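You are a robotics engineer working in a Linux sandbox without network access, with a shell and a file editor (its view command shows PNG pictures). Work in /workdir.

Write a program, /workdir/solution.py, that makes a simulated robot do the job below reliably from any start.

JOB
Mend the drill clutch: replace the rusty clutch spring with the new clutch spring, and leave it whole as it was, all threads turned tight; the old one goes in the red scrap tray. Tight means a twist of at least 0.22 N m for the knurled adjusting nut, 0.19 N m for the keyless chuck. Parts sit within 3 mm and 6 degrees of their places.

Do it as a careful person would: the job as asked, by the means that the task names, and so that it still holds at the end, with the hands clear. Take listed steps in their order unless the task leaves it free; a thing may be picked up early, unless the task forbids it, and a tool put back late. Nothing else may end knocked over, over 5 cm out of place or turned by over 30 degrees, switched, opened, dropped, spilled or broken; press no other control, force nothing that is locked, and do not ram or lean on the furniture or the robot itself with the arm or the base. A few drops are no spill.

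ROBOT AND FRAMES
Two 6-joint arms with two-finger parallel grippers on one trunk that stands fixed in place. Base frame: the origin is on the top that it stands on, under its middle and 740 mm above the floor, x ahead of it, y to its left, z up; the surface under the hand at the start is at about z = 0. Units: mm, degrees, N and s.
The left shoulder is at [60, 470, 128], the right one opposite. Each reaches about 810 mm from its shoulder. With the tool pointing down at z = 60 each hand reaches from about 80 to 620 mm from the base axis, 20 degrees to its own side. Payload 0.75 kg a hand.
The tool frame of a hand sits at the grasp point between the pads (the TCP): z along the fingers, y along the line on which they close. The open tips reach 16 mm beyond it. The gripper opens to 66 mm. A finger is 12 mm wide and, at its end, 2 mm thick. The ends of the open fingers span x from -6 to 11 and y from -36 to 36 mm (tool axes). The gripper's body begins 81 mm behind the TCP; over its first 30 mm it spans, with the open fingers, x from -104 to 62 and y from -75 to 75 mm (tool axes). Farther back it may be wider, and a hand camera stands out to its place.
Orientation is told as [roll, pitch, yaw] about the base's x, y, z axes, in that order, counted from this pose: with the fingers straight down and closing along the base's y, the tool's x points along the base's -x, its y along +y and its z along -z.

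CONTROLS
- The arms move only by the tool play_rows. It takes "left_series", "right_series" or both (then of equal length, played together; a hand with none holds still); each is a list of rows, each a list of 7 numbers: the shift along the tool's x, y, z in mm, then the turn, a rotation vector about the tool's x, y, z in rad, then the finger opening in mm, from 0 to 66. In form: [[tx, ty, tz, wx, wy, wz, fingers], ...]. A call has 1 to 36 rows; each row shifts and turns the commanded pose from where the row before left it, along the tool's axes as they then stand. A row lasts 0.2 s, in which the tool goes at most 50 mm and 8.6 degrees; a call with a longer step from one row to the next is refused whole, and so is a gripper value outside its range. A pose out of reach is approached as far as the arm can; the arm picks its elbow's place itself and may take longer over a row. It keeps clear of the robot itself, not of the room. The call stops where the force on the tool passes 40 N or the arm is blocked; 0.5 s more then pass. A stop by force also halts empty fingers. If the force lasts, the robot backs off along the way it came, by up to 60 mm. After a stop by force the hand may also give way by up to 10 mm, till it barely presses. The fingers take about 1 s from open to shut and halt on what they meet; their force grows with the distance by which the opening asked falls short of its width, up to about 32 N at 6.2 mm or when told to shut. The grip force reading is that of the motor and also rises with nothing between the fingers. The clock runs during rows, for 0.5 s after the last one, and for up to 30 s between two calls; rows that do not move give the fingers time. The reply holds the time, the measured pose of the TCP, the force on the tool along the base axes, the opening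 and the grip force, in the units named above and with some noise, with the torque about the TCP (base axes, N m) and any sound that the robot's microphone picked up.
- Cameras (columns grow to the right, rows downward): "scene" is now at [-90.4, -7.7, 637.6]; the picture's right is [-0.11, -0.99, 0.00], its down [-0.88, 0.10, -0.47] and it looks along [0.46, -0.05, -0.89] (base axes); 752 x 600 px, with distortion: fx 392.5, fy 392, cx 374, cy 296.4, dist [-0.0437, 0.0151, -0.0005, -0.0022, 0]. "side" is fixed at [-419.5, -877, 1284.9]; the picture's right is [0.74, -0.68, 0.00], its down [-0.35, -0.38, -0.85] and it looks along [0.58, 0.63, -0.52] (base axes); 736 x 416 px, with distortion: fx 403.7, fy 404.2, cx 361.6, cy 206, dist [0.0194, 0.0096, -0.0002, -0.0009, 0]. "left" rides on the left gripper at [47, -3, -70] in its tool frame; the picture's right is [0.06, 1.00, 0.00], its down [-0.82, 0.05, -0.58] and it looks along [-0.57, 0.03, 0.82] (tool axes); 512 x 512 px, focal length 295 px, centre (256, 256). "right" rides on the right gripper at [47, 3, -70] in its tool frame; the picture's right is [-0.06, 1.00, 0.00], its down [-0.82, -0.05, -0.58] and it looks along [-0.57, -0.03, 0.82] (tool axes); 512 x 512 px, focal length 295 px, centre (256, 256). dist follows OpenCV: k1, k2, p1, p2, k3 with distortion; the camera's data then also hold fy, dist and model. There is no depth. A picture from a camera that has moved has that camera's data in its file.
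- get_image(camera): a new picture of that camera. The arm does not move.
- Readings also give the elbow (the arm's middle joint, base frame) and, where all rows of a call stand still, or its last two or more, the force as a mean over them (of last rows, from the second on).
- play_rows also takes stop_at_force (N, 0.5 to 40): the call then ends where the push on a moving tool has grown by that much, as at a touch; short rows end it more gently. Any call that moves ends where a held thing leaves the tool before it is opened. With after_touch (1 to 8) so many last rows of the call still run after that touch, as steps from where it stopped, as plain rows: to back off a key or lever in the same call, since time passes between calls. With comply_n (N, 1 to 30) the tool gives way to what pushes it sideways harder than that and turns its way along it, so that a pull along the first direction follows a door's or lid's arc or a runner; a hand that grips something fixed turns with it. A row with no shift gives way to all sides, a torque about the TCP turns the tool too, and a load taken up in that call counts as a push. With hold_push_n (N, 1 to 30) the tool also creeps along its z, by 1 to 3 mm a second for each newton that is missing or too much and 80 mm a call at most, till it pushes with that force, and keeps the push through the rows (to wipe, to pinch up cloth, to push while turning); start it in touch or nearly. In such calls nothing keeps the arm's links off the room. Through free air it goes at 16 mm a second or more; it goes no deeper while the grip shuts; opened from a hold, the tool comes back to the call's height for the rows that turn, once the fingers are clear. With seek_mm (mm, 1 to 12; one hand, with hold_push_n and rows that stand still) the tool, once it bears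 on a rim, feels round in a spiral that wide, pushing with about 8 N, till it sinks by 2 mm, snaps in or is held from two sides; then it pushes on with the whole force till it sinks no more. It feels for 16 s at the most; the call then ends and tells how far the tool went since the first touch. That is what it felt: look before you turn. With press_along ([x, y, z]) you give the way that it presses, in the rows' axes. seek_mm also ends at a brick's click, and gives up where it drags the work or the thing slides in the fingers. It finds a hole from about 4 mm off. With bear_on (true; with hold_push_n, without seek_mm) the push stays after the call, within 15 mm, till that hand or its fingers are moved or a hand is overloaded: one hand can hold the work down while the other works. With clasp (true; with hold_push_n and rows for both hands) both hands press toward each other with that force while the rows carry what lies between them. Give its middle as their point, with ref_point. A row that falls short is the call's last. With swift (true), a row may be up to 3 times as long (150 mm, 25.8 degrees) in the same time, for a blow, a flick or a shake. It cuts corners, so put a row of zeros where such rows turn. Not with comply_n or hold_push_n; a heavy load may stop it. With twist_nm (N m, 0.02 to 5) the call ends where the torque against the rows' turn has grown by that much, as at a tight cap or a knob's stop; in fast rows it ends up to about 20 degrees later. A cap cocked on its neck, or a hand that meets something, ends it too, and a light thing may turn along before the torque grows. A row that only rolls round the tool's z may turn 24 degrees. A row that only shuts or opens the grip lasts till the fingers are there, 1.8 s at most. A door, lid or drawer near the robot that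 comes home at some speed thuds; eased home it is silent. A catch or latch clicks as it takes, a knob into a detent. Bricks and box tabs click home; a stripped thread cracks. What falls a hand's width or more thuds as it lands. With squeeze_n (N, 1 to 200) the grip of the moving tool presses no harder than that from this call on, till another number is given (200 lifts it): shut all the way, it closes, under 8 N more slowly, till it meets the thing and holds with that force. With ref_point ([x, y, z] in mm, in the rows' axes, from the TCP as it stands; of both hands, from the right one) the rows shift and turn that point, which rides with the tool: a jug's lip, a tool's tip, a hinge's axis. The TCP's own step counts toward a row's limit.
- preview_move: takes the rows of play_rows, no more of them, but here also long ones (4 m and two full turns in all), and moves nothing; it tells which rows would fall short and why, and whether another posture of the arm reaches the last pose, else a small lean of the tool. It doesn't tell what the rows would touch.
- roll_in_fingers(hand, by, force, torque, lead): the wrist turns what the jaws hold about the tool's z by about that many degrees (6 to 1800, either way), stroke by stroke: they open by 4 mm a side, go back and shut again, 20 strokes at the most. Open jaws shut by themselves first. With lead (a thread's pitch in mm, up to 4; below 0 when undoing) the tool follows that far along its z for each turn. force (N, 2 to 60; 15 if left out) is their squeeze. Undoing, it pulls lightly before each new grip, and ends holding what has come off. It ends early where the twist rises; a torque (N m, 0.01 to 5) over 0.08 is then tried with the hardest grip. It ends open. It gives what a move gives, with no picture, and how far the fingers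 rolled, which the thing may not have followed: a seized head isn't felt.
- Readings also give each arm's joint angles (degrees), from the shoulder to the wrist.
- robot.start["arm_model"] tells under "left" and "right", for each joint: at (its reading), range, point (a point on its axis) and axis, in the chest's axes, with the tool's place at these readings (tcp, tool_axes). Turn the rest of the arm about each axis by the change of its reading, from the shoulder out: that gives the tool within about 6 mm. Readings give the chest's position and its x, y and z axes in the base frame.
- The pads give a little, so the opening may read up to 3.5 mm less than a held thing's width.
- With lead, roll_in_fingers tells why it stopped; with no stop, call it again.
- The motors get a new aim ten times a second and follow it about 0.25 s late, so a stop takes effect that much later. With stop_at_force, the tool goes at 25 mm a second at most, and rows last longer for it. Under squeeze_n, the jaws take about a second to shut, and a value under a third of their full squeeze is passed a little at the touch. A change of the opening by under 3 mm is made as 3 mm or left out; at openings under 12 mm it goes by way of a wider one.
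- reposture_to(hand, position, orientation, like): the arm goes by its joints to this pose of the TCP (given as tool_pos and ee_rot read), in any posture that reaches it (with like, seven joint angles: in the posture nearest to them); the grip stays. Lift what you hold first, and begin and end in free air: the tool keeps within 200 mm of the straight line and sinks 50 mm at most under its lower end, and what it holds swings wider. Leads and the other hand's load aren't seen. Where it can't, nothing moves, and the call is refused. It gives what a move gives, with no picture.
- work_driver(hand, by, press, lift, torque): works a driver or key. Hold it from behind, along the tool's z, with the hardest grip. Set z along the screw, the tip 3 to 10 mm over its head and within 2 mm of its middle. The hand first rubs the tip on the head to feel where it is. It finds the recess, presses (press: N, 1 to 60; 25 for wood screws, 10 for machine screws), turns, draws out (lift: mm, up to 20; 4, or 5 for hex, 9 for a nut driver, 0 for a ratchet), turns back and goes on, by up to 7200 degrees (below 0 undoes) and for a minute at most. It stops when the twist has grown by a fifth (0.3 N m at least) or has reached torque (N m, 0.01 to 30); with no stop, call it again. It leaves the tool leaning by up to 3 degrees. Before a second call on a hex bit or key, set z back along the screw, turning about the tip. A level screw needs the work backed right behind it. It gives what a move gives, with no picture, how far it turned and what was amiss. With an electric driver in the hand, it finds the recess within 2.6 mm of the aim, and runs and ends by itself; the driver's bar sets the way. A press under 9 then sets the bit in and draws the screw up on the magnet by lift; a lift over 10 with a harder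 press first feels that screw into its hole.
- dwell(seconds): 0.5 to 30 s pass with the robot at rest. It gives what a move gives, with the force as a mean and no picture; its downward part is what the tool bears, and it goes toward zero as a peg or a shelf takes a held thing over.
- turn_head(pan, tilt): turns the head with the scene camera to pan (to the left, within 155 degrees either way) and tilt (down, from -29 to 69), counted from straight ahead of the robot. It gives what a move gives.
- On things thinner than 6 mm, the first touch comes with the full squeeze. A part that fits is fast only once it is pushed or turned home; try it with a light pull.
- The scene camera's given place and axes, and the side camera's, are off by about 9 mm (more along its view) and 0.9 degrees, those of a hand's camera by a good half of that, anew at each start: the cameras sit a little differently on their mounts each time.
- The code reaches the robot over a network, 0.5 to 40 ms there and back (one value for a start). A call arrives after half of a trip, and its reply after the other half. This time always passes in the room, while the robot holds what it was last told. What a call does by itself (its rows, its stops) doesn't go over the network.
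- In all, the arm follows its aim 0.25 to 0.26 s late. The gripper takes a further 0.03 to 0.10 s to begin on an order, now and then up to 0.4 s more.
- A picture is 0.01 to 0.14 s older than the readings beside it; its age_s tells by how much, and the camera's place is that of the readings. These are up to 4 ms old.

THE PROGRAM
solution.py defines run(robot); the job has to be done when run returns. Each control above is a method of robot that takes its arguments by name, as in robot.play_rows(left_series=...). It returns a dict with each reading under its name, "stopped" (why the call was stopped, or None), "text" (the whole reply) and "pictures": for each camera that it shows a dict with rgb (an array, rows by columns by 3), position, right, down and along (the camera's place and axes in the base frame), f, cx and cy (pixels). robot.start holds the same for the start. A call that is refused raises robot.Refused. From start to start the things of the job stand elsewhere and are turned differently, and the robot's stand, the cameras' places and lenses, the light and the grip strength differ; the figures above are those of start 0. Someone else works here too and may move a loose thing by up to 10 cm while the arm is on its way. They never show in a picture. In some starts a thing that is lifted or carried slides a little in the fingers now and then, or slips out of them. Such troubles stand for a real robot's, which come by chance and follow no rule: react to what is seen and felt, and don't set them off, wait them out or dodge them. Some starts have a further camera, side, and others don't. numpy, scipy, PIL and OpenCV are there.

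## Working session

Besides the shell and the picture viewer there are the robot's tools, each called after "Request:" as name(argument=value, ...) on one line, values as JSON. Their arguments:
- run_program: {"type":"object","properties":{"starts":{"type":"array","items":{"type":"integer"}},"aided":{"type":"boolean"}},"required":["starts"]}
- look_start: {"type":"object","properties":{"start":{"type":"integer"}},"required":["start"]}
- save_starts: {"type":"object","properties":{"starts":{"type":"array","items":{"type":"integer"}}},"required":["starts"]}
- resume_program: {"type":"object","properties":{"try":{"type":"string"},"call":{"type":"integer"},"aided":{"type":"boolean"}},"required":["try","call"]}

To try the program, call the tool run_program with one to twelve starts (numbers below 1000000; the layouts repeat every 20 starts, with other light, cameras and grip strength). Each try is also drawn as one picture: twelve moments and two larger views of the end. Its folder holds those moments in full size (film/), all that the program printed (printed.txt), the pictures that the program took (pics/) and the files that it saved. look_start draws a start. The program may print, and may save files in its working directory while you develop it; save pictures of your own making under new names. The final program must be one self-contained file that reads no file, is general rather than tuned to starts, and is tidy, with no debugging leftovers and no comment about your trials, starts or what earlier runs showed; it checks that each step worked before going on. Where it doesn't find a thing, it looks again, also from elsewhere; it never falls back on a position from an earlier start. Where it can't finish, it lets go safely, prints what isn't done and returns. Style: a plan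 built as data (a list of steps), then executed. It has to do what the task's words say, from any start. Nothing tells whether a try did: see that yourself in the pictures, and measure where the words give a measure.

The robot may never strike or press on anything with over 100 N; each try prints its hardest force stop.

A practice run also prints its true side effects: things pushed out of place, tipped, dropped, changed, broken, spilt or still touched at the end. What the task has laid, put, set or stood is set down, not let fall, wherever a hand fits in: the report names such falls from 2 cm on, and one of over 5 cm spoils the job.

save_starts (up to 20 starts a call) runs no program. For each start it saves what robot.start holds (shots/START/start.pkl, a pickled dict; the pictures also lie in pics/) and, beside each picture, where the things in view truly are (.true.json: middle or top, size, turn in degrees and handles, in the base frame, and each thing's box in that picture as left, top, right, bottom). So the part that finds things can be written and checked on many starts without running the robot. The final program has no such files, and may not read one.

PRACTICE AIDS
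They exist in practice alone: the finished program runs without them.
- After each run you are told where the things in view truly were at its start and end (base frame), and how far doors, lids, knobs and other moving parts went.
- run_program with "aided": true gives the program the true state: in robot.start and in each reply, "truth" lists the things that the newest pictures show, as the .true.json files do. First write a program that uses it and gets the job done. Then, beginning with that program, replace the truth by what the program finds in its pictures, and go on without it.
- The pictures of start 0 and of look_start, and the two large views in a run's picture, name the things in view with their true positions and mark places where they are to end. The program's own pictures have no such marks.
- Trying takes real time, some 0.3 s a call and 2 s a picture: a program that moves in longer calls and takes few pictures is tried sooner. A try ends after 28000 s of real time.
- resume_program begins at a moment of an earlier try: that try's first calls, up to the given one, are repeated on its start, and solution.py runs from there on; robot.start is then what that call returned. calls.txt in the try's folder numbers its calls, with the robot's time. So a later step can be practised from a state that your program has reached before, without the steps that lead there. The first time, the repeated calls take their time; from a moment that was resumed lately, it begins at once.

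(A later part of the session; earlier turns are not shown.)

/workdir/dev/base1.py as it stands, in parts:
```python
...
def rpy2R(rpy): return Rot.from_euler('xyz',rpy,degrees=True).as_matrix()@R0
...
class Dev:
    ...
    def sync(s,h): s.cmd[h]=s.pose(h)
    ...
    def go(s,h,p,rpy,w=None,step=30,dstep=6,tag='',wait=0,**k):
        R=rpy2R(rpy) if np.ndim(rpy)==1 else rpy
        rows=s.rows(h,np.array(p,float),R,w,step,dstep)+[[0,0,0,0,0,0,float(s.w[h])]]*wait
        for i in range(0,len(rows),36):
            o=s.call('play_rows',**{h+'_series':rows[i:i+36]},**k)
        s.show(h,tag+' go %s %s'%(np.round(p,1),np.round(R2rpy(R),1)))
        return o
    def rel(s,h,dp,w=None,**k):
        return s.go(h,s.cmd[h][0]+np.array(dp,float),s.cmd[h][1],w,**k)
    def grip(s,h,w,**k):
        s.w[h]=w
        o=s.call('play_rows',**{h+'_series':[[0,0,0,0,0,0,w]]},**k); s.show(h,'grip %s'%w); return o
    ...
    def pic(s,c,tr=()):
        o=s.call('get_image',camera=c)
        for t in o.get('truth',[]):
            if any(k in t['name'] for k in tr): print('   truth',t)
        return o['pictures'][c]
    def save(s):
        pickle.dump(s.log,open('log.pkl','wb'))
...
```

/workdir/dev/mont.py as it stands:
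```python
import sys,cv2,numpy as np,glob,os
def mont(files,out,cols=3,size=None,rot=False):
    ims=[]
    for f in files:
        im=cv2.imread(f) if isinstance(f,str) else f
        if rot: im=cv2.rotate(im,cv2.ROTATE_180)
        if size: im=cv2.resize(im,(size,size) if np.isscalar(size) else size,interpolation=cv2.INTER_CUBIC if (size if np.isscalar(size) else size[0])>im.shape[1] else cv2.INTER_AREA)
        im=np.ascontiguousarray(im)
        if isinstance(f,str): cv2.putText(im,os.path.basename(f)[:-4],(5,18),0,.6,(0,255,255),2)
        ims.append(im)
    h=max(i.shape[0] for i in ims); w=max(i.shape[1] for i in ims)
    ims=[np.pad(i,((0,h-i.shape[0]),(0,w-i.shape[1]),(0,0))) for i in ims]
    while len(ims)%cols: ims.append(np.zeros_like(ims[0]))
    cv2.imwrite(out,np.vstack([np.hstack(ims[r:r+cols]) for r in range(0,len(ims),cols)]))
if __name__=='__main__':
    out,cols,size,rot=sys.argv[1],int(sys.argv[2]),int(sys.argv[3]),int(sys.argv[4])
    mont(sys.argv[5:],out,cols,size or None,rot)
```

```bash
cd /workdir/runs; D=$(ls -d */ | tail -1); head -16 ${D}printed.txt | cut -c1-230; ls ${D}pics/*.png | xargs -n1 basename | xargs; tail -3 ${D}calls.txt; python3 ../dev/mont.py ../pics/a.png 3 600 1 $(ls ${D}pics/*.png | tail -6)
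```

```text
1  go [230.    0.  188.2] [  0.   0. 130.] t 232.5 l p [228.4, -0.1, 190.3] r [-0.5, -0.5, 129.9] F [1.5, -3.2, 2.1] T [0.28, 0.09, -0.03] w 55.4 0.1 q [70.4, 30.4, 0.0, 53.2, -0.3, 96.9, -159.7] None []
2 grip 0 t 234.1 l p [232.7, 0.4, 189.6] r [-0.5, -0.2, 130.3] F [0.3, 2.5, 0.0] T [-0.12, 0.04, -0.01] w 38.4 32.4 q [70.0, 30.4, 0.0, 53.3, -0.4, 96.6, -159.8] None []
3 spin -80 t 235.5 l p [233.3, 2.3, 189.9] r [-0.6, 0.8, -150.4] F [-0.5, 3.6, 0.4] T [-0.39, -0.18, -0.05] w 38.4 32.4 q [70.0, 30.4, 0.0, 53.3, -0.7, 97.1, -80.6] None []
   truth {'name': 'knurled adjusting nut', 'centre': [230.0, 0.0, 173.0], 'size': [40.0, 40.0, 12.0], 'yaw': 90.0, 'tilt': 0, 'foot_top_z': [167.0, 179.0]}
5 spin -80 t 236.8 l p [231.2, 3.0, 190.1] r [0.4, 1.1, -70.7] F [2.8, -5.1, 8.3] T [0.22, -0.21, -0.07] w 38.4 31.6 q [70.0, 30.4, 0.0, 53.3, -0.4, 97.5, -0.7] None []
   truth {'name': 'knurled adjusting nut', 'centre': [230.0, 0.0, 173.0], 'size': [40.0, 40.0, 12.0], 'yaw': 170.0, 'tilt': 0, 'foot_top_z': [167.0, 179.0]}
7 spin -80 t 238.2 l p [230.2, 1.3, 190.5] r [0.6, -0.2, 9.3] F [0.3, 1.4, 1.3] T [0.11, -0.02, -0.02] w 38.4 32.1 q [70.1, 30.3, 0.0, 53.3, -0.2, 97.0, 79.4] None []
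   truth {'name': 'knurled adjusting nut', 'centre': [230.0, 0.0, 174.0], 'size': [40.0, 40.0, 12.0], 'yaw': -111.0, 'tilt': 0, 'foot_top_z': [168.0, 180.0]}
9 spin -80 t 239.6 l p [231.6, 0.4, 190.9] r [-0.3, -0.4, 89.7] F [0.2, 1.0, -1.4] T [0.15, 0.1, -0.03] w 38.4 31.2 q [70.1, 30.3, 0.0, 53.3, -0.5, 96.6, 159.7] None []
   truth {'name': 'knurled adjusting nut', 'centre': [230.0, 0.0, 174.0], 'size': [40.0, 40.0, 12.0], 'yaw': -31.0, 'tilt': 1, 'foot_top_z': [168.0, 180.0]}
11 grip 56 t 240.6 l p [230.6, 0.0, 190.9] r [-0.4, -0.4, 89.7] F [0.2, -0.5, 0.9] T [-0.03, -0.01, -0.01] w 55.4 0.1 q [70.2, 30.3, 0.0, 53.3, -0.5, 96.6, 159.9] None []
   truth {'name': 'knurled adjusting nut', 'centre': [230.0, 0.0, 174.0], 'size': [40.0, 40.0, 12.0], 'yaw': -31.0, 'tilt': 0, 'foot_top_z': [168.0, 180.0]}
13 spin 320 t 244.3 l p [229.9, 0.1, 191.0] r [-0.4, -0.3, 130.1] F [-1.5, 4.4, -2.5] T [0.0, -0.03, 0.01] w 55.4 0.0 q [70.2, 30.3, 0.0, 53.3, -0.3, 96.7, -159.7] None []
14 grip 0 t 246.0 l p [231.8, 0.6, 190.7] r [-0.5, -0.2, 130.2] F [-1.8, 7.9, 0.9] T [-0.25, -0.04, 0.01] w 38.6 31.8 q [70.1, 30.3, 0.0, 53.3, -0.4, 96.8, -159.8] None []
15 spin -80 t 247.3 l p [232.2, 1.1, 190.8] r [-0.4, 0.6, -150.5] F [0.2, 0.8, 2.0] T [-0.25, -0.04, 0.0] w 38.9 32.1 q [70.0, 30.3, 0.0, 53.3, -0.5, 96.9, -80.5] None []
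   truth {'name': 'knurled adjusting nut', 'centre': [230.0, 0.0, 174.0], 'size': [40.0, 40.0, 12.0], 'yaw': 48.0, 'tilt': 1, 'foot_top_z': [168.0, 181.0]}
235_right.png 237_right.png 239_right.png 241_right.png 243_right.png 248_right.png 250_right.png 252_right.png 254_right.png 256_right.png 258_left.png 260_left.png 263_left.png 265_left.png 267_left.png
224 258.8 s get_image
225 259.7 s play_rows
226 259.7 s get_image
```

View /workdir/pics/a.png

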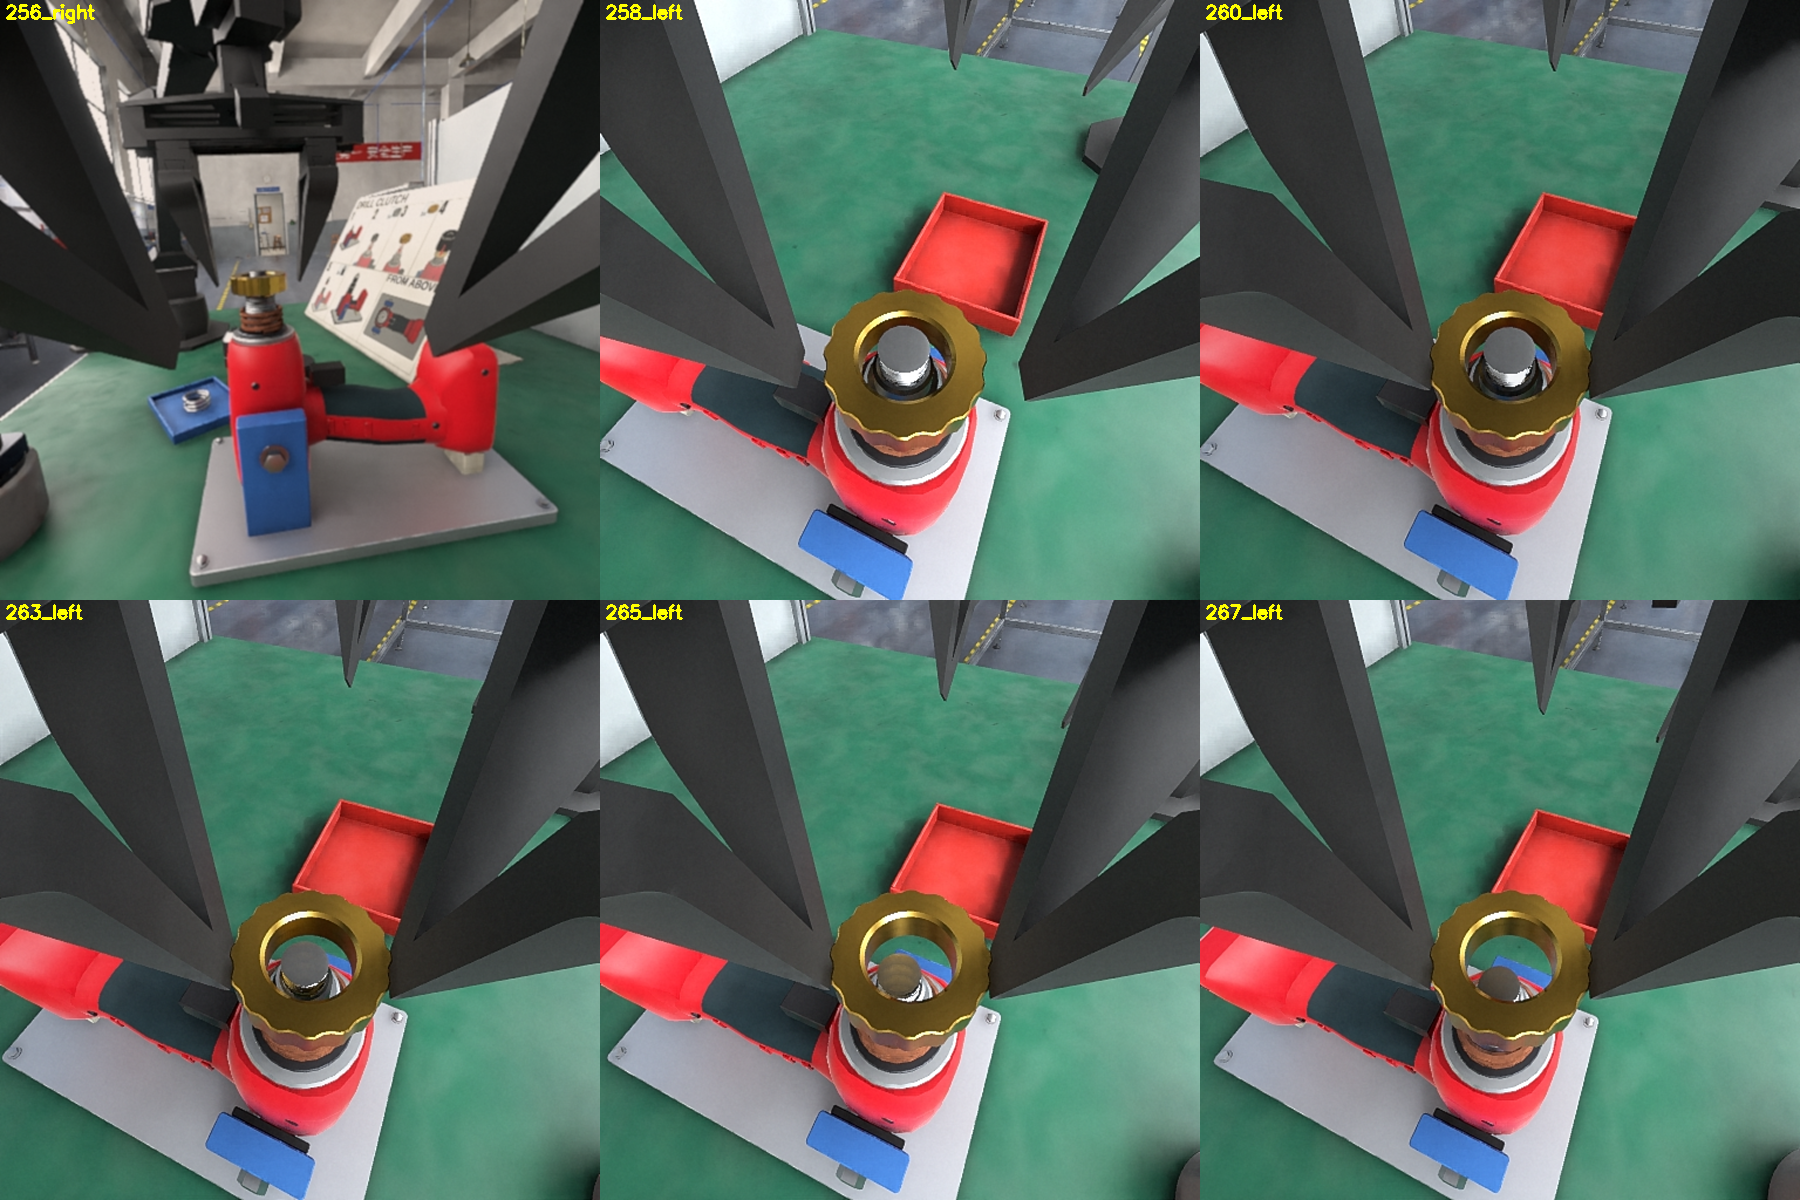

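```bash
cd /workdir/dev; cat base1.py > ../solution.py; cat >> ../solution.py <<'EOF'
def run(robot):
    d=Dev(robot)
    L='left'
    d.cmd[L]=(np.array([230,0,216.2]),rpy2R([0,0,-70])); d.w[L]=0
    d.rel(L,[0,0,15])
    d.go(L,[260,180,220],[0,0,-60],step=25);
    d.go(L,[285,280,60],[0,0,-50]); d.pic(L,['nut'])
    d.rel(L,[0,0,-50],step=4,stop_at_force=6); d.pic(L,['nut']); d.sync(L)
    d.grip(L,66); d.pic(L,['nut'])
    d.rel(L,[0,0,40]);  d.pic(L,['nut'])
    d.rel(L,[0,0,60]);  d.pic(L,['nut'])
    d.go(L,[250,150,200],[0,-20,-70]);  d.pic(L)
    d.go(L,[225,30,160],[0,-50,-70]);  d.pic(L,['nut','rusty'])
    d.go(L,[225,30,220],[0,-20,-70]);  d.pic(L,['nut','rusty'])
    d.go(L,[230,0,230],[0,0,-70]); d.pic(L)
    d.go(L,[230,0,173],[0,0,-70],w=50,step=8); d.pic(L); d.pic('right',['rusty'])
    d.grip(L,0,squeeze_n=15); d.pic(L,['rusty'])
    for i in range(4):
        d.rel(L,[0,0,12],step=4); d.pic(L,['rusty'])
    d.go(L,[200,150,220],[0,0,-60],step=25);
    d.go(L,[110,260,60],[0,0,-70]); d.pic(L,['rusty'])
    d.rel(L,[0,0,-50],step=4,stop_at_force=6); d.pic(L,['rusty']); d.sync(L)
    d.grip(L,50); d.pic(L,['rusty'])
    d.rel(L,[0,0,40],w=66);  d.pic(L,['rusty'])
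    d.rel(L,[0,0,90]);  d.pic(L,['rusty'])
    d.go(L,[250,150,200],[0,-20,-70]);  d.pic(L)
    d.go(L,[225,30,150],[0,-55,-70]);  d.pic(L)
    d.go(L,[225,30,220],[0,-20,-70]);  d.pic(L)
    d.go(L,[230,0,230],[0,0,-70]); d.pic(L)
    d.go(L,[230,0,190],[0,0,-70]); d.pic(L); d.pic('right')
    d.go(L,[230,0,230],[0,0,-70]);
    d.go(L,[160,151,200],[0,0,-70]); d.pic(L)
    d.go(L,[145,151,110],[0,0,-70]); d.pic(L)
    d.go(L,[145,151,60],[0,0,-70]); d.pic(L); d.pic('scene')
    d.save()
EOF
```

```text
(no output)
```

Request:
resume_program(try="008_start0", call=226, aided=true)

```text
start 0: the program ran to its end; ended at 311 s after 63 calls; force stops 0; side effects: none; picture: runs/009_start0/film.png
truly, at the start (base frame, mm): clutch spring middle [145.0, 151.0, 12.0], turned -62.0 degrees; clutch collar middle [230.0, 0.0, 154.0], turned -90.0 degrees; keyless chuck middle [230.0, 0.0, 206.0], turned -90.0 degrees; red scrap tray top [240.0, -200.0, 4.0], turned -90.0 degrees; leaflet middle [473.0, 371.0, 133.0], turned -79.0 degrees; scrap tray middle [240.0, -200.0, 13.0], turned -90.0 degrees
truly, at the end (base frame, mm): clutch spring middle [145.0, 151.0, 12.0], turned -62.0 degrees; knurled adjusting nut middle [286.0, 277.0, 6.0], turned -51.0 degrees; clutch collar middle [270.0, 180.0, 20.0], turned -74.0 degrees; keyless chuck middle [188.0, 283.0, 32.0], turned -48.0 degrees; rusty clutch spring middle [109.0, 261.0, 8.0], turned -89.0 degrees; red scrap tray top [240.0, -200.0, 4.0], turned -90.0 degrees; spares tray middle [145.0, 151.0, 6.0], turned -62.0 degrees; scrap tray middle [240.0, -200.0, 13.0], turned -90.0 degrees; leaflet middle [473.0, 371.0, 133.0], turned -79.0 degrees
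[0.0, 16.0]}
41  go [111.9 258.3  60.2] [  0.2  -0.3 -70.2] t 296.8 l p [111.4, 263.2, 58.3] r [0.5, 0.5, -69.7] F [0.5, 0.4, -6.1] T [-0.24, -0.02, -0.01] w 65.8 0.1 q [76.4, -16.6, 0.0, 142.2, -0.5, 55.0, 7.0] None []
   truth {'name': 'rusty clutch spring', 'centre': [109.0, 261.0, 8.0], 'size': [32.0, 32.0, 16.0], 'yaw': -89.0, 'tilt': 0, 'foot_top_z': [0.0, 16.0]}
43  go [111.9 258.3 150.2] [  0.2  -0.3 -70.2] t 297.9 l p [110.6, 262.2, 146.9] r [0.6, 0.6, -69.8] F [0.0, -0.5, -4.9] T [-0.21, -0.07, -0.02] w 65.8 0.1 q [76.9, -25.1, 0.0, 130.2, -0.6, 75.6, 7.2] None []
   truth {'name': 'rusty clutch spring', 'centre': [109.0, 261.0, 8.0], 'size': [32.0, 32.0, 16.0], 'yaw': -89.0, 'tilt': 0, 'foot_top_z': [0.0, 16.0]}
45  go [250 150 200] [  0. -20. -70.] t 299.9 l p [248.4, 154.8, 197.9] r [0.1, -18.8, -70.0] F [-3.9, 5.8, -2.2] T [0.26, 0.13, -0.08] w 65.8 0.1 q [56.9, -9.7, 0.0, 108.7, 4.6, 62.8, -14.6] None []
47  go [225  30 150] [  0. -55. -70.] t 301.7 l p [226.6, 31.1, 153.4] r [-0.2, -54.5, -69.3] F [1.4, -1.7, 4.9] T [0.18, 0.19, -0.02] w 65.8 0.1 q [69.0, -1.3, 0.0, 123.5, 7.3, 3.3, -7.5] None []
49  go [225  30 220] [  0. -20. -70.] t 303.5 l p [226.1, 33.6, 217.2] r [0.2, -19.2, -69.7] F [-3.0, 9.1, -4.4] T [-0.12, -0.14, 0.02] w 65.8 0.0 q [69.2, 8.2, 0.0, 83.9, 0.0, 68.8, -0.6] None []
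51  go [230   0 230] [  0.   0. -70.] t 304.8 l p [231.2, 1.9, 228.5] r [0.2, 0.6, -69.7] F [-6.1, 15.0, -6.9] T [-0.18, -0.08, -0.03] w 65.8 0.1 q [70.0, 32.4, 0.0, 42.3, -0.2, 106.0, 0.2] None []
53  go [230   0 190] [  0.   0. -70.] t 305.8 l p [232.0, -0.6, 178.3] r [0.2, 2.0, -69.8] F [8.0, -20.0, 3.4] T [0.23, 0.1, -0.04] w 65.8 0.0 q [70.0, 32.0, 0.0, 52.9, -0.2, 97.2, 0.2] None []
56  go [230   0 230] [  0.   0. -70.] t 306.8 l p [230.4, 1.7, 227.6] r [0.2, 0.6, -69.7] F [-5.6, 16.1, -8.0] T [-0.21, -0.06, -0.01] w 65.8 0.0 q [70.1, 32.3, 0.0, 42.6, -0.2, 105.7, 0.3] None []
57  go [160 151 200] [  0.   0. -70.] t 308.5 l p [160.2, 149.1, 197.9] r [0.3, 1.1, -69.7] F [2.4, -9.4, 2.8] T [0.24, 0.07, 0.03] w 65.8 0.1 q [72.8, -3.3, 0.0, 99.7, -0.2, 84.8, 3.0] None []
59  go [145 151 110] [  0.   0. -70.] t 309.8 l p [145.4, 151.9, 115.1] r [0.2, 0.0, -69.7] F [0.2, -0.9, 3.8] T [0.25, 0.11, -0.02] w 65.8 0.0 q [75.1, -1.4, 0.0, 113.8, -0.2, 67.6, 5.4] None []
61  go [145 151  60] [  0.   0. -70.] t 310.8 l p [145.0, 151.4, 65.5] r [0.1, 0.0, -69.7] F [0.3, -1.9, 3.2] T [0.18, 0.11, 0.02] w 65.8 0.1 q [75.1, 3.1, 0.0, 119.0, -0.1, 58.0, 5.4] None []
```

```bash
cd /workdir/runs; D=$(ls -d */ | tail -1); head -42 ${D}printed.txt | cut -c1-230; ls ${D}pics/*.png | xargs -n1 basename | xargs; tail -3 ${D}calls.txt; python3 ../dev/mont.py ../pics/a.png 4 500 1 $(ls ${D}pics/*.png | head -17 | tail -16);  python3 ../dev/mont.py ../pics/b.png 4 500 1 $(ls ${D}pics/*.png | tail -15)
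```

```text
1  go [230.    0.  231.2] [  0.   0. -70.] t 260.5 l p [228.9, 1.5, 231.9] r [0.2, 0.5, -70.1] F [-6.2, 16.3, -9.0] T [-0.18, -0.15, 0.03] w 39.1 31.9 q [70.2, 32.5, 0.0, 41.5, -0.2, 106.6, 0.0] None []
2  go [260 180 220] [  0.   0. -60.] t 262.6 l p [260.1, 177.5, 216.8] r [0.2, 0.8, -60.1] F [6.1, -8.6, 3.5] T [0.26, 0.18, 0.02] w 39.1 32.1 q [55.8, -0.4, 0.0, 92.7, -0.3, 88.6, -4.3] None []
3  go [285 280  60] [  0.   0. -50.] t 264.5 l p [286.7, 279.5, 65.1] r [0.0, -0.6, -50.2] F [1.6, -0.8, 3.6] T [0.2, 0.15, -0.04] w 39.1 32.0 q [40.0, -3.0, 0.0, 126.5, 0.1, 56.0, -10.3] None []
   truth {'name': 'knurled adjusting nut', 'centre': [285.0, 279.0, 48.0], 'size': [40.0, 40.0, 12.0], 'yaw': -51.0, 'tilt': 1, 'foot_top_z': [41.0, 54.0]}
5  go [285. 280.  10.] [  0.   0. -50.] t 267.8 l p [287.2, 277.2, 23.0] r [0.0, -0.8, -50.3] F [-2.1, 1.7, -1.9] T [-0.15, -0.33, -0.04] w 39.1 32.0 q [40.2, 2.7, 0.0, 129.7, 0.2, 46.9, -10.3] stopped in row 13 (left hand): the f
   truth {'name': 'knurled adjusting nut', 'centre': [286.0, 277.0, 6.0], 'size': [40.0, 40.0, 12.0], 'yaw': -51.0, 'tilt': 0, 'foot_top_z': [0.0, 12.0]}
7 grip 66 t 268.9 l p [287.0, 277.2, 23.0] r [-0.1, -0.7, -50.3] F [-1.6, 0.2, -0.5] T [-0.13, -0.23, -0.08] w 66.0 0.1 q [40.2, 2.7, 0.0, 129.6, 0.3, 47.0, -10.4] None []
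   truth {'name': 'knurled adjusting nut', 'centre': [286.0, 277.0, 6.0], 'size': [40.0, 40.0, 12.0], 'yaw': -51.0, 'tilt': 0, 'foot_top_z': [0.0, 12.0]}
9  go [287.2 277.2  63. ] [ -0.   -0.8 -50.3] t 269.9 l p [285.5, 278.7, 57.6] r [-0.3, 0.3, -50.3] F [0.2, 0.9, -6.7] T [-0.14, -0.2, -0.01] w 66.0 0.0 q [40.2, -1.6, 0.0, 126.6, 0.3, 55.3, -10.3] None []
   truth {'name': 'knurled adjusting nut', 'centre': [286.0, 277.0, 6.0], 'size': [40.0, 40.0, 12.0], 'yaw': -51.0, 'tilt': 0, 'foot_top_z': [0.0, 12.0]}
11  go [287.2 277.2 123. ] [ -0.   -0.8 -50.3] t 270.8 l p [286.5, 278.3, 117.3] r [-0.3, 0.2, -50.3] F [0.5, -0.2, -5.9] T [-0.12, -0.17, 0.02] w 66.0 0.1 q [40.1, -7.3, 0.0, 120.1, 0.2, 67.5, -10.4] None []
   truth {'name': 'knurled adjusting nut', 'centre': [286.0, 277.0, 6.0], 'size': [40.0, 40.0, 12.0], 'yaw': -51.0, 'tilt': 0, 'foot_top_z': [0.0, 12.0]}
13  go [250 150 200] [  0. -20. -70.] t 272.6 l p [249.4, 154.2, 195.5] r [0.0, -18.9, -69.9] F [-2.7, 4.8, -2.9] T [0.27, 0.15, -0.01] w 66.0 0.1 q [56.8, -9.5, 0.0, 109.0, 4.7, 62.2, -14.6] None []
15  go [225  30 160] [ -0. -50. -70.] t 274.3 l p [225.4, 29.0, 162.7] r [0.3, -49.8, -70.3] F [1.3, -1.2, 4.6] T [0.2, 0.12, 0.03] w 66.0 0.0 q [69.2, -1.5, 0.0, 118.8, 2.3, 13.0, -3.0] None []
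   truth {'name': 'knurled adjusting nut', 'centre': [286.0, 277.0, 6.0], 'size': [40.0, 40.0, 12.0], 'yaw': -51.0, 'tilt': 0, 'foot_top_z': [0.0, 12.0]}
   truth {'name': 'rusty clutch spring', 'centre': [230.0, 0.0, 148.0], 'size': [32.0, 32.0, 16.0], 'yaw': -90.0, 'tilt': 0, 'foot_top_z': [140.0, 156.0]}
17  go [225  30 220] [  0. -20. -70.] t 276.2 l p [225.6, 32.5, 216.1] r [0.5, -19.6, -70.1] F [-2.9, 8.1, -3.7] T [-0.22, -0.14, -0.05] w 66.0 0.0 q [69.3, 8.1, 0.0, 84.3, -0.2, 68.1, -0.7] None []
   truth {'name': 'knurled adjusting nut', 'centre': [286.0, 277.0, 6.0], 'size': [40.0, 40.0, 12.0], 'yaw': -51.0, 'tilt': 0, 'foot_top_z': [0.0, 12.0]}
   truth {'name': 'rusty clutch spring', 'centre': [230.0, 0.0, 148.0], 'size': [32.0, 32.0, 16.0], 'yaw': -90.0, 'tilt': 0, 'foot_top_z': [140.0, 156.0]}
19  go [230   0 230] [  0.   0. -70.] t 278.1 l p [231.5, 1.1, 228.7] r [0.3, 0.6, -70.0] F [-2.0, 3.4, 0.2] T [0.22, 0.11, 0.0] w 66.0 0.0 q [70.0, 32.8, 0.0, 41.6, -0.3, 106.2, -0.1] None []
21  go [230   0 173] [  0.   0. -70.] t 280.3 l p [231.9, -0.6, 161.3] r [0.3, 1.8, -70.1] F [6.1, -19.1, 3.9] T [0.23, 0.09, -0.04] w 49.9 0.0 q [70.1, 31.5, 0.0, 56.9, -0.3, 93.5, -0.1] None []
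   truth {'name': 'rusty clutch spring', 'centre': [230.0, 0.0, 148.0], 'size': [32.0, 32.0, 16.0], 'yaw': -90.0, 'tilt': 0, 'foot_top_z': [140.0, 156.0]}
24 grip 0 t 282.0 l p [231.9, -0.5, 161.6] r [0.3, 1.8, -70.1] F [5.1, -13.9, 1.5] T [0.12, 0.1, 0.02] w 30.8 15.6 q [70.1, 31.5, 0.0, 56.9, -0.3, 93.4, -0.1] None []
   truth {'name': 'rusty clutch spring', 'centre': [230.0, 0.0, 148.0], 'size': [32.0, 32.0, 16.0], 'yaw': -90.0, 'tilt': 0, 'foot_top_z': [140.0, 156.0]}
26  go [230.   0. 185.] [  0.   0. -70.] t 283.2 l p [231.7, 0.4, 171.5] r [0.4, 1.9, -70.1] F [-0.4, 1.8, -6.3] T [-0.25, -0.06, -0.01] w 30.8 15.6 q [70.1, 31.4, 0.0, 55.1, -0.4, 95.4, -0.1] None []
   truth {'name': 'rusty clutch spring', 'centre': [229.0, 1.0, 158.0], 'size': [32.0, 32.0, 16.0], 'yaw': -90.0, 'tilt': 0, 'foot_top_z': [150.0, 166.0]}
28  go [230.   0. 197.] [  0.   0. -70.] t 284.3 l p [231.5, 0.8, 186.9] r [0.4, 1.6, -70.1] F [-2.5, 6.7, -7.0] T [-0.28, -0.1, 0.01] w 30.8 15.5 q [70.1, 31.4, 0.0, 52.2, -0.4, 98.0, -0.1] None []
   truth {'name': 'rusty clutch spring', 'centre': [229.0, 1.0, 173.0], 'size': [32.0, 32.0, 16.0], 'yaw': -90.0, 'tilt': 0, 'foot_top_z': [165.0, 181.0]}
30  go [230.   0. 209.] [  0.   0. -70.] t 285.5 l p [231.6, 0.8, 202.4] r [0.4, 1.0, -70.0] F [-4.7, 13.6, -6.0] T [-0.31, -0.1, -0.04] w 30.8 16.4 q [70.1, 31.4, 0.0, 49.1, -0.4, 100.5, -0.1] None []
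   truth {'name': 'rusty clutch spring', 'centre': [229.0, 1.0, 189.0], 'size': [32.0, 32.0, 16.0], 'yaw': -90.0, 'tilt': 1, 'foot_top_z': [181.0, 197.0]}
32  go [230.   0. 221.] [  0.   0. -70.] t 286.7 l p [231.5, 0.0, 219.2] r [0.4, 0.6, -70.0] F [-4.2, 10.6, -5.3] T [-0.13, -0.06, 0.0] w 30.8 15.1 q [70.1, 32.3, 0.0, 44.4, -0.4, 103.9, -0.1] None []
   truth {'name': 'rusty clutch spring', 'centre': [229.0, 0.0, 206.0], 'size': [32.0, 32.0, 16.0], 'yaw': -90.0, 'tilt': 1, 'foot_top_z': [197.0, 214.0]}
34  go [200 150 220] [  0.   0. -60.] t 288.7 l p [200.1, 146.4, 216.9] r [0.5, 0.8, -60.2] F [3.9, -9.0, 3.7] T [0.23, 0.17, -0.04] w 30.8 15.5 q [66.8, -0.7, 0.0, 93.0, -0.4, 88.6, 6.6] None []
35  go [110 260  60] [  0.   0. -70.] t 290.8 l p [112.4, 258.8, 60.4] r [0.3, 0.7, -69.9] F [2.2, -7.7, 0.1] T [0.23, 0.1, 0.02] w 30.8 15.4 q [76.3, -15.9, 0.0, 141.1, -0.3, 55.6, 6.5] None []
   truth {'name': 'rusty clutch spring', 'centre': [109.0, 261.0, 47.0], 'size': [32.0, 32.0, 16.0], 'yaw': -89.0, 'tilt': 1, 'foot_top_z': [38.0, 55.0]}
37  go [110. 260.  10.] [  0.   0. -70.] t 294.0 l p [111.9, 258.3, 20.2] r [0.2, -0.3, -70.2] F [0.7, -3.2, -4.7] T [-0.33, -0.12, -0.08] w 30.8 15.4 q [76.4, -9.9, 0.0, 145.4, -0.3, 44.3, 6.4] stopped in row 13 (left hand): the 
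   truth {'name': 'rusty clutch spring', 'centre': [109.0, 261.0, 8.0], 'size': [32.0, 32.0, 16.0], 'yaw': -89.0, 'tilt': 0, 'foot_top_z': [0.0, 16.0]}
39 grip 50 t 295.8 l p [111.6, 258.3, 20.3] r [0.1, -0.2, -70.3] F [-1.6, 2.7, 0.0] T [-0.06, -0.08, -0.05] w 49.9 0.1 q [76.4, -9.9, 0.0, 145.4, -0.2, 44.4, 6.2] None []
   truth {'name': 'rusty clutch spring', 'centre': [109.0, 261.0, 8.0], 'size': [32.0, 32.0, 16.0], 'yaw': -89.0, 'tilt': 0, 'foot_top_z': [0.0, 16.0]}
41  go [111.9 258.3  60.2] [  0.2  -0.3 -70.2] t 296.8 l p [111.4, 263.2, 58.3] r [0.5, 0.5, -69.7] F [0.5, 0.4, -6.1] T [-0.24, -0.02, -0.01] w 65.8 0.1 q [76.4, -16.6, 0.0, 142.2, -0.5, 55.0, 7.0] None []
   truth {'name': 'rusty clutch spring', 'centre': [109.0, 261.0, 8.0], 'size': [32.0, 32.0, 16.0], 'yaw': -89.0, 'tilt': 0, 'foot_top_z': [0.0, 16.0]}
43  go [111.9 258.3 150.2] [  0.2  -0.3 -70.2] t 297.9 l p [110.6, 262.2, 146.9] r [0.6, 0.6, -69.8] F [0.0, -0.5, -4.9] T [-0.21, -0.07, -0.02] w 65.8 0.1 q [76.9, -25.1, 0.0, 130.2, -0.6, 75.6, 7.2] None []
268_left.png 272_left.png 274_left.png 277_left.png 279_left.png 281_left.png 283_left.png 285_left.png 287_left.png 289_left.png 291_left.png 292_right.png 294_left.png 297_left.png 299_left.png 301_left.png 303_left.png 306_left.png 308_left.png 310_left.png 312_left.png 314_left.png 317_left.png 319_left.png 321_left.png 323_left.png 325_left.png 326_right.png 329_left.png 331_left.png 333_left.png 334_scene.png
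287 310.8 s play_rows
288 310.8 s get_image
289 310.8 s get_image
```

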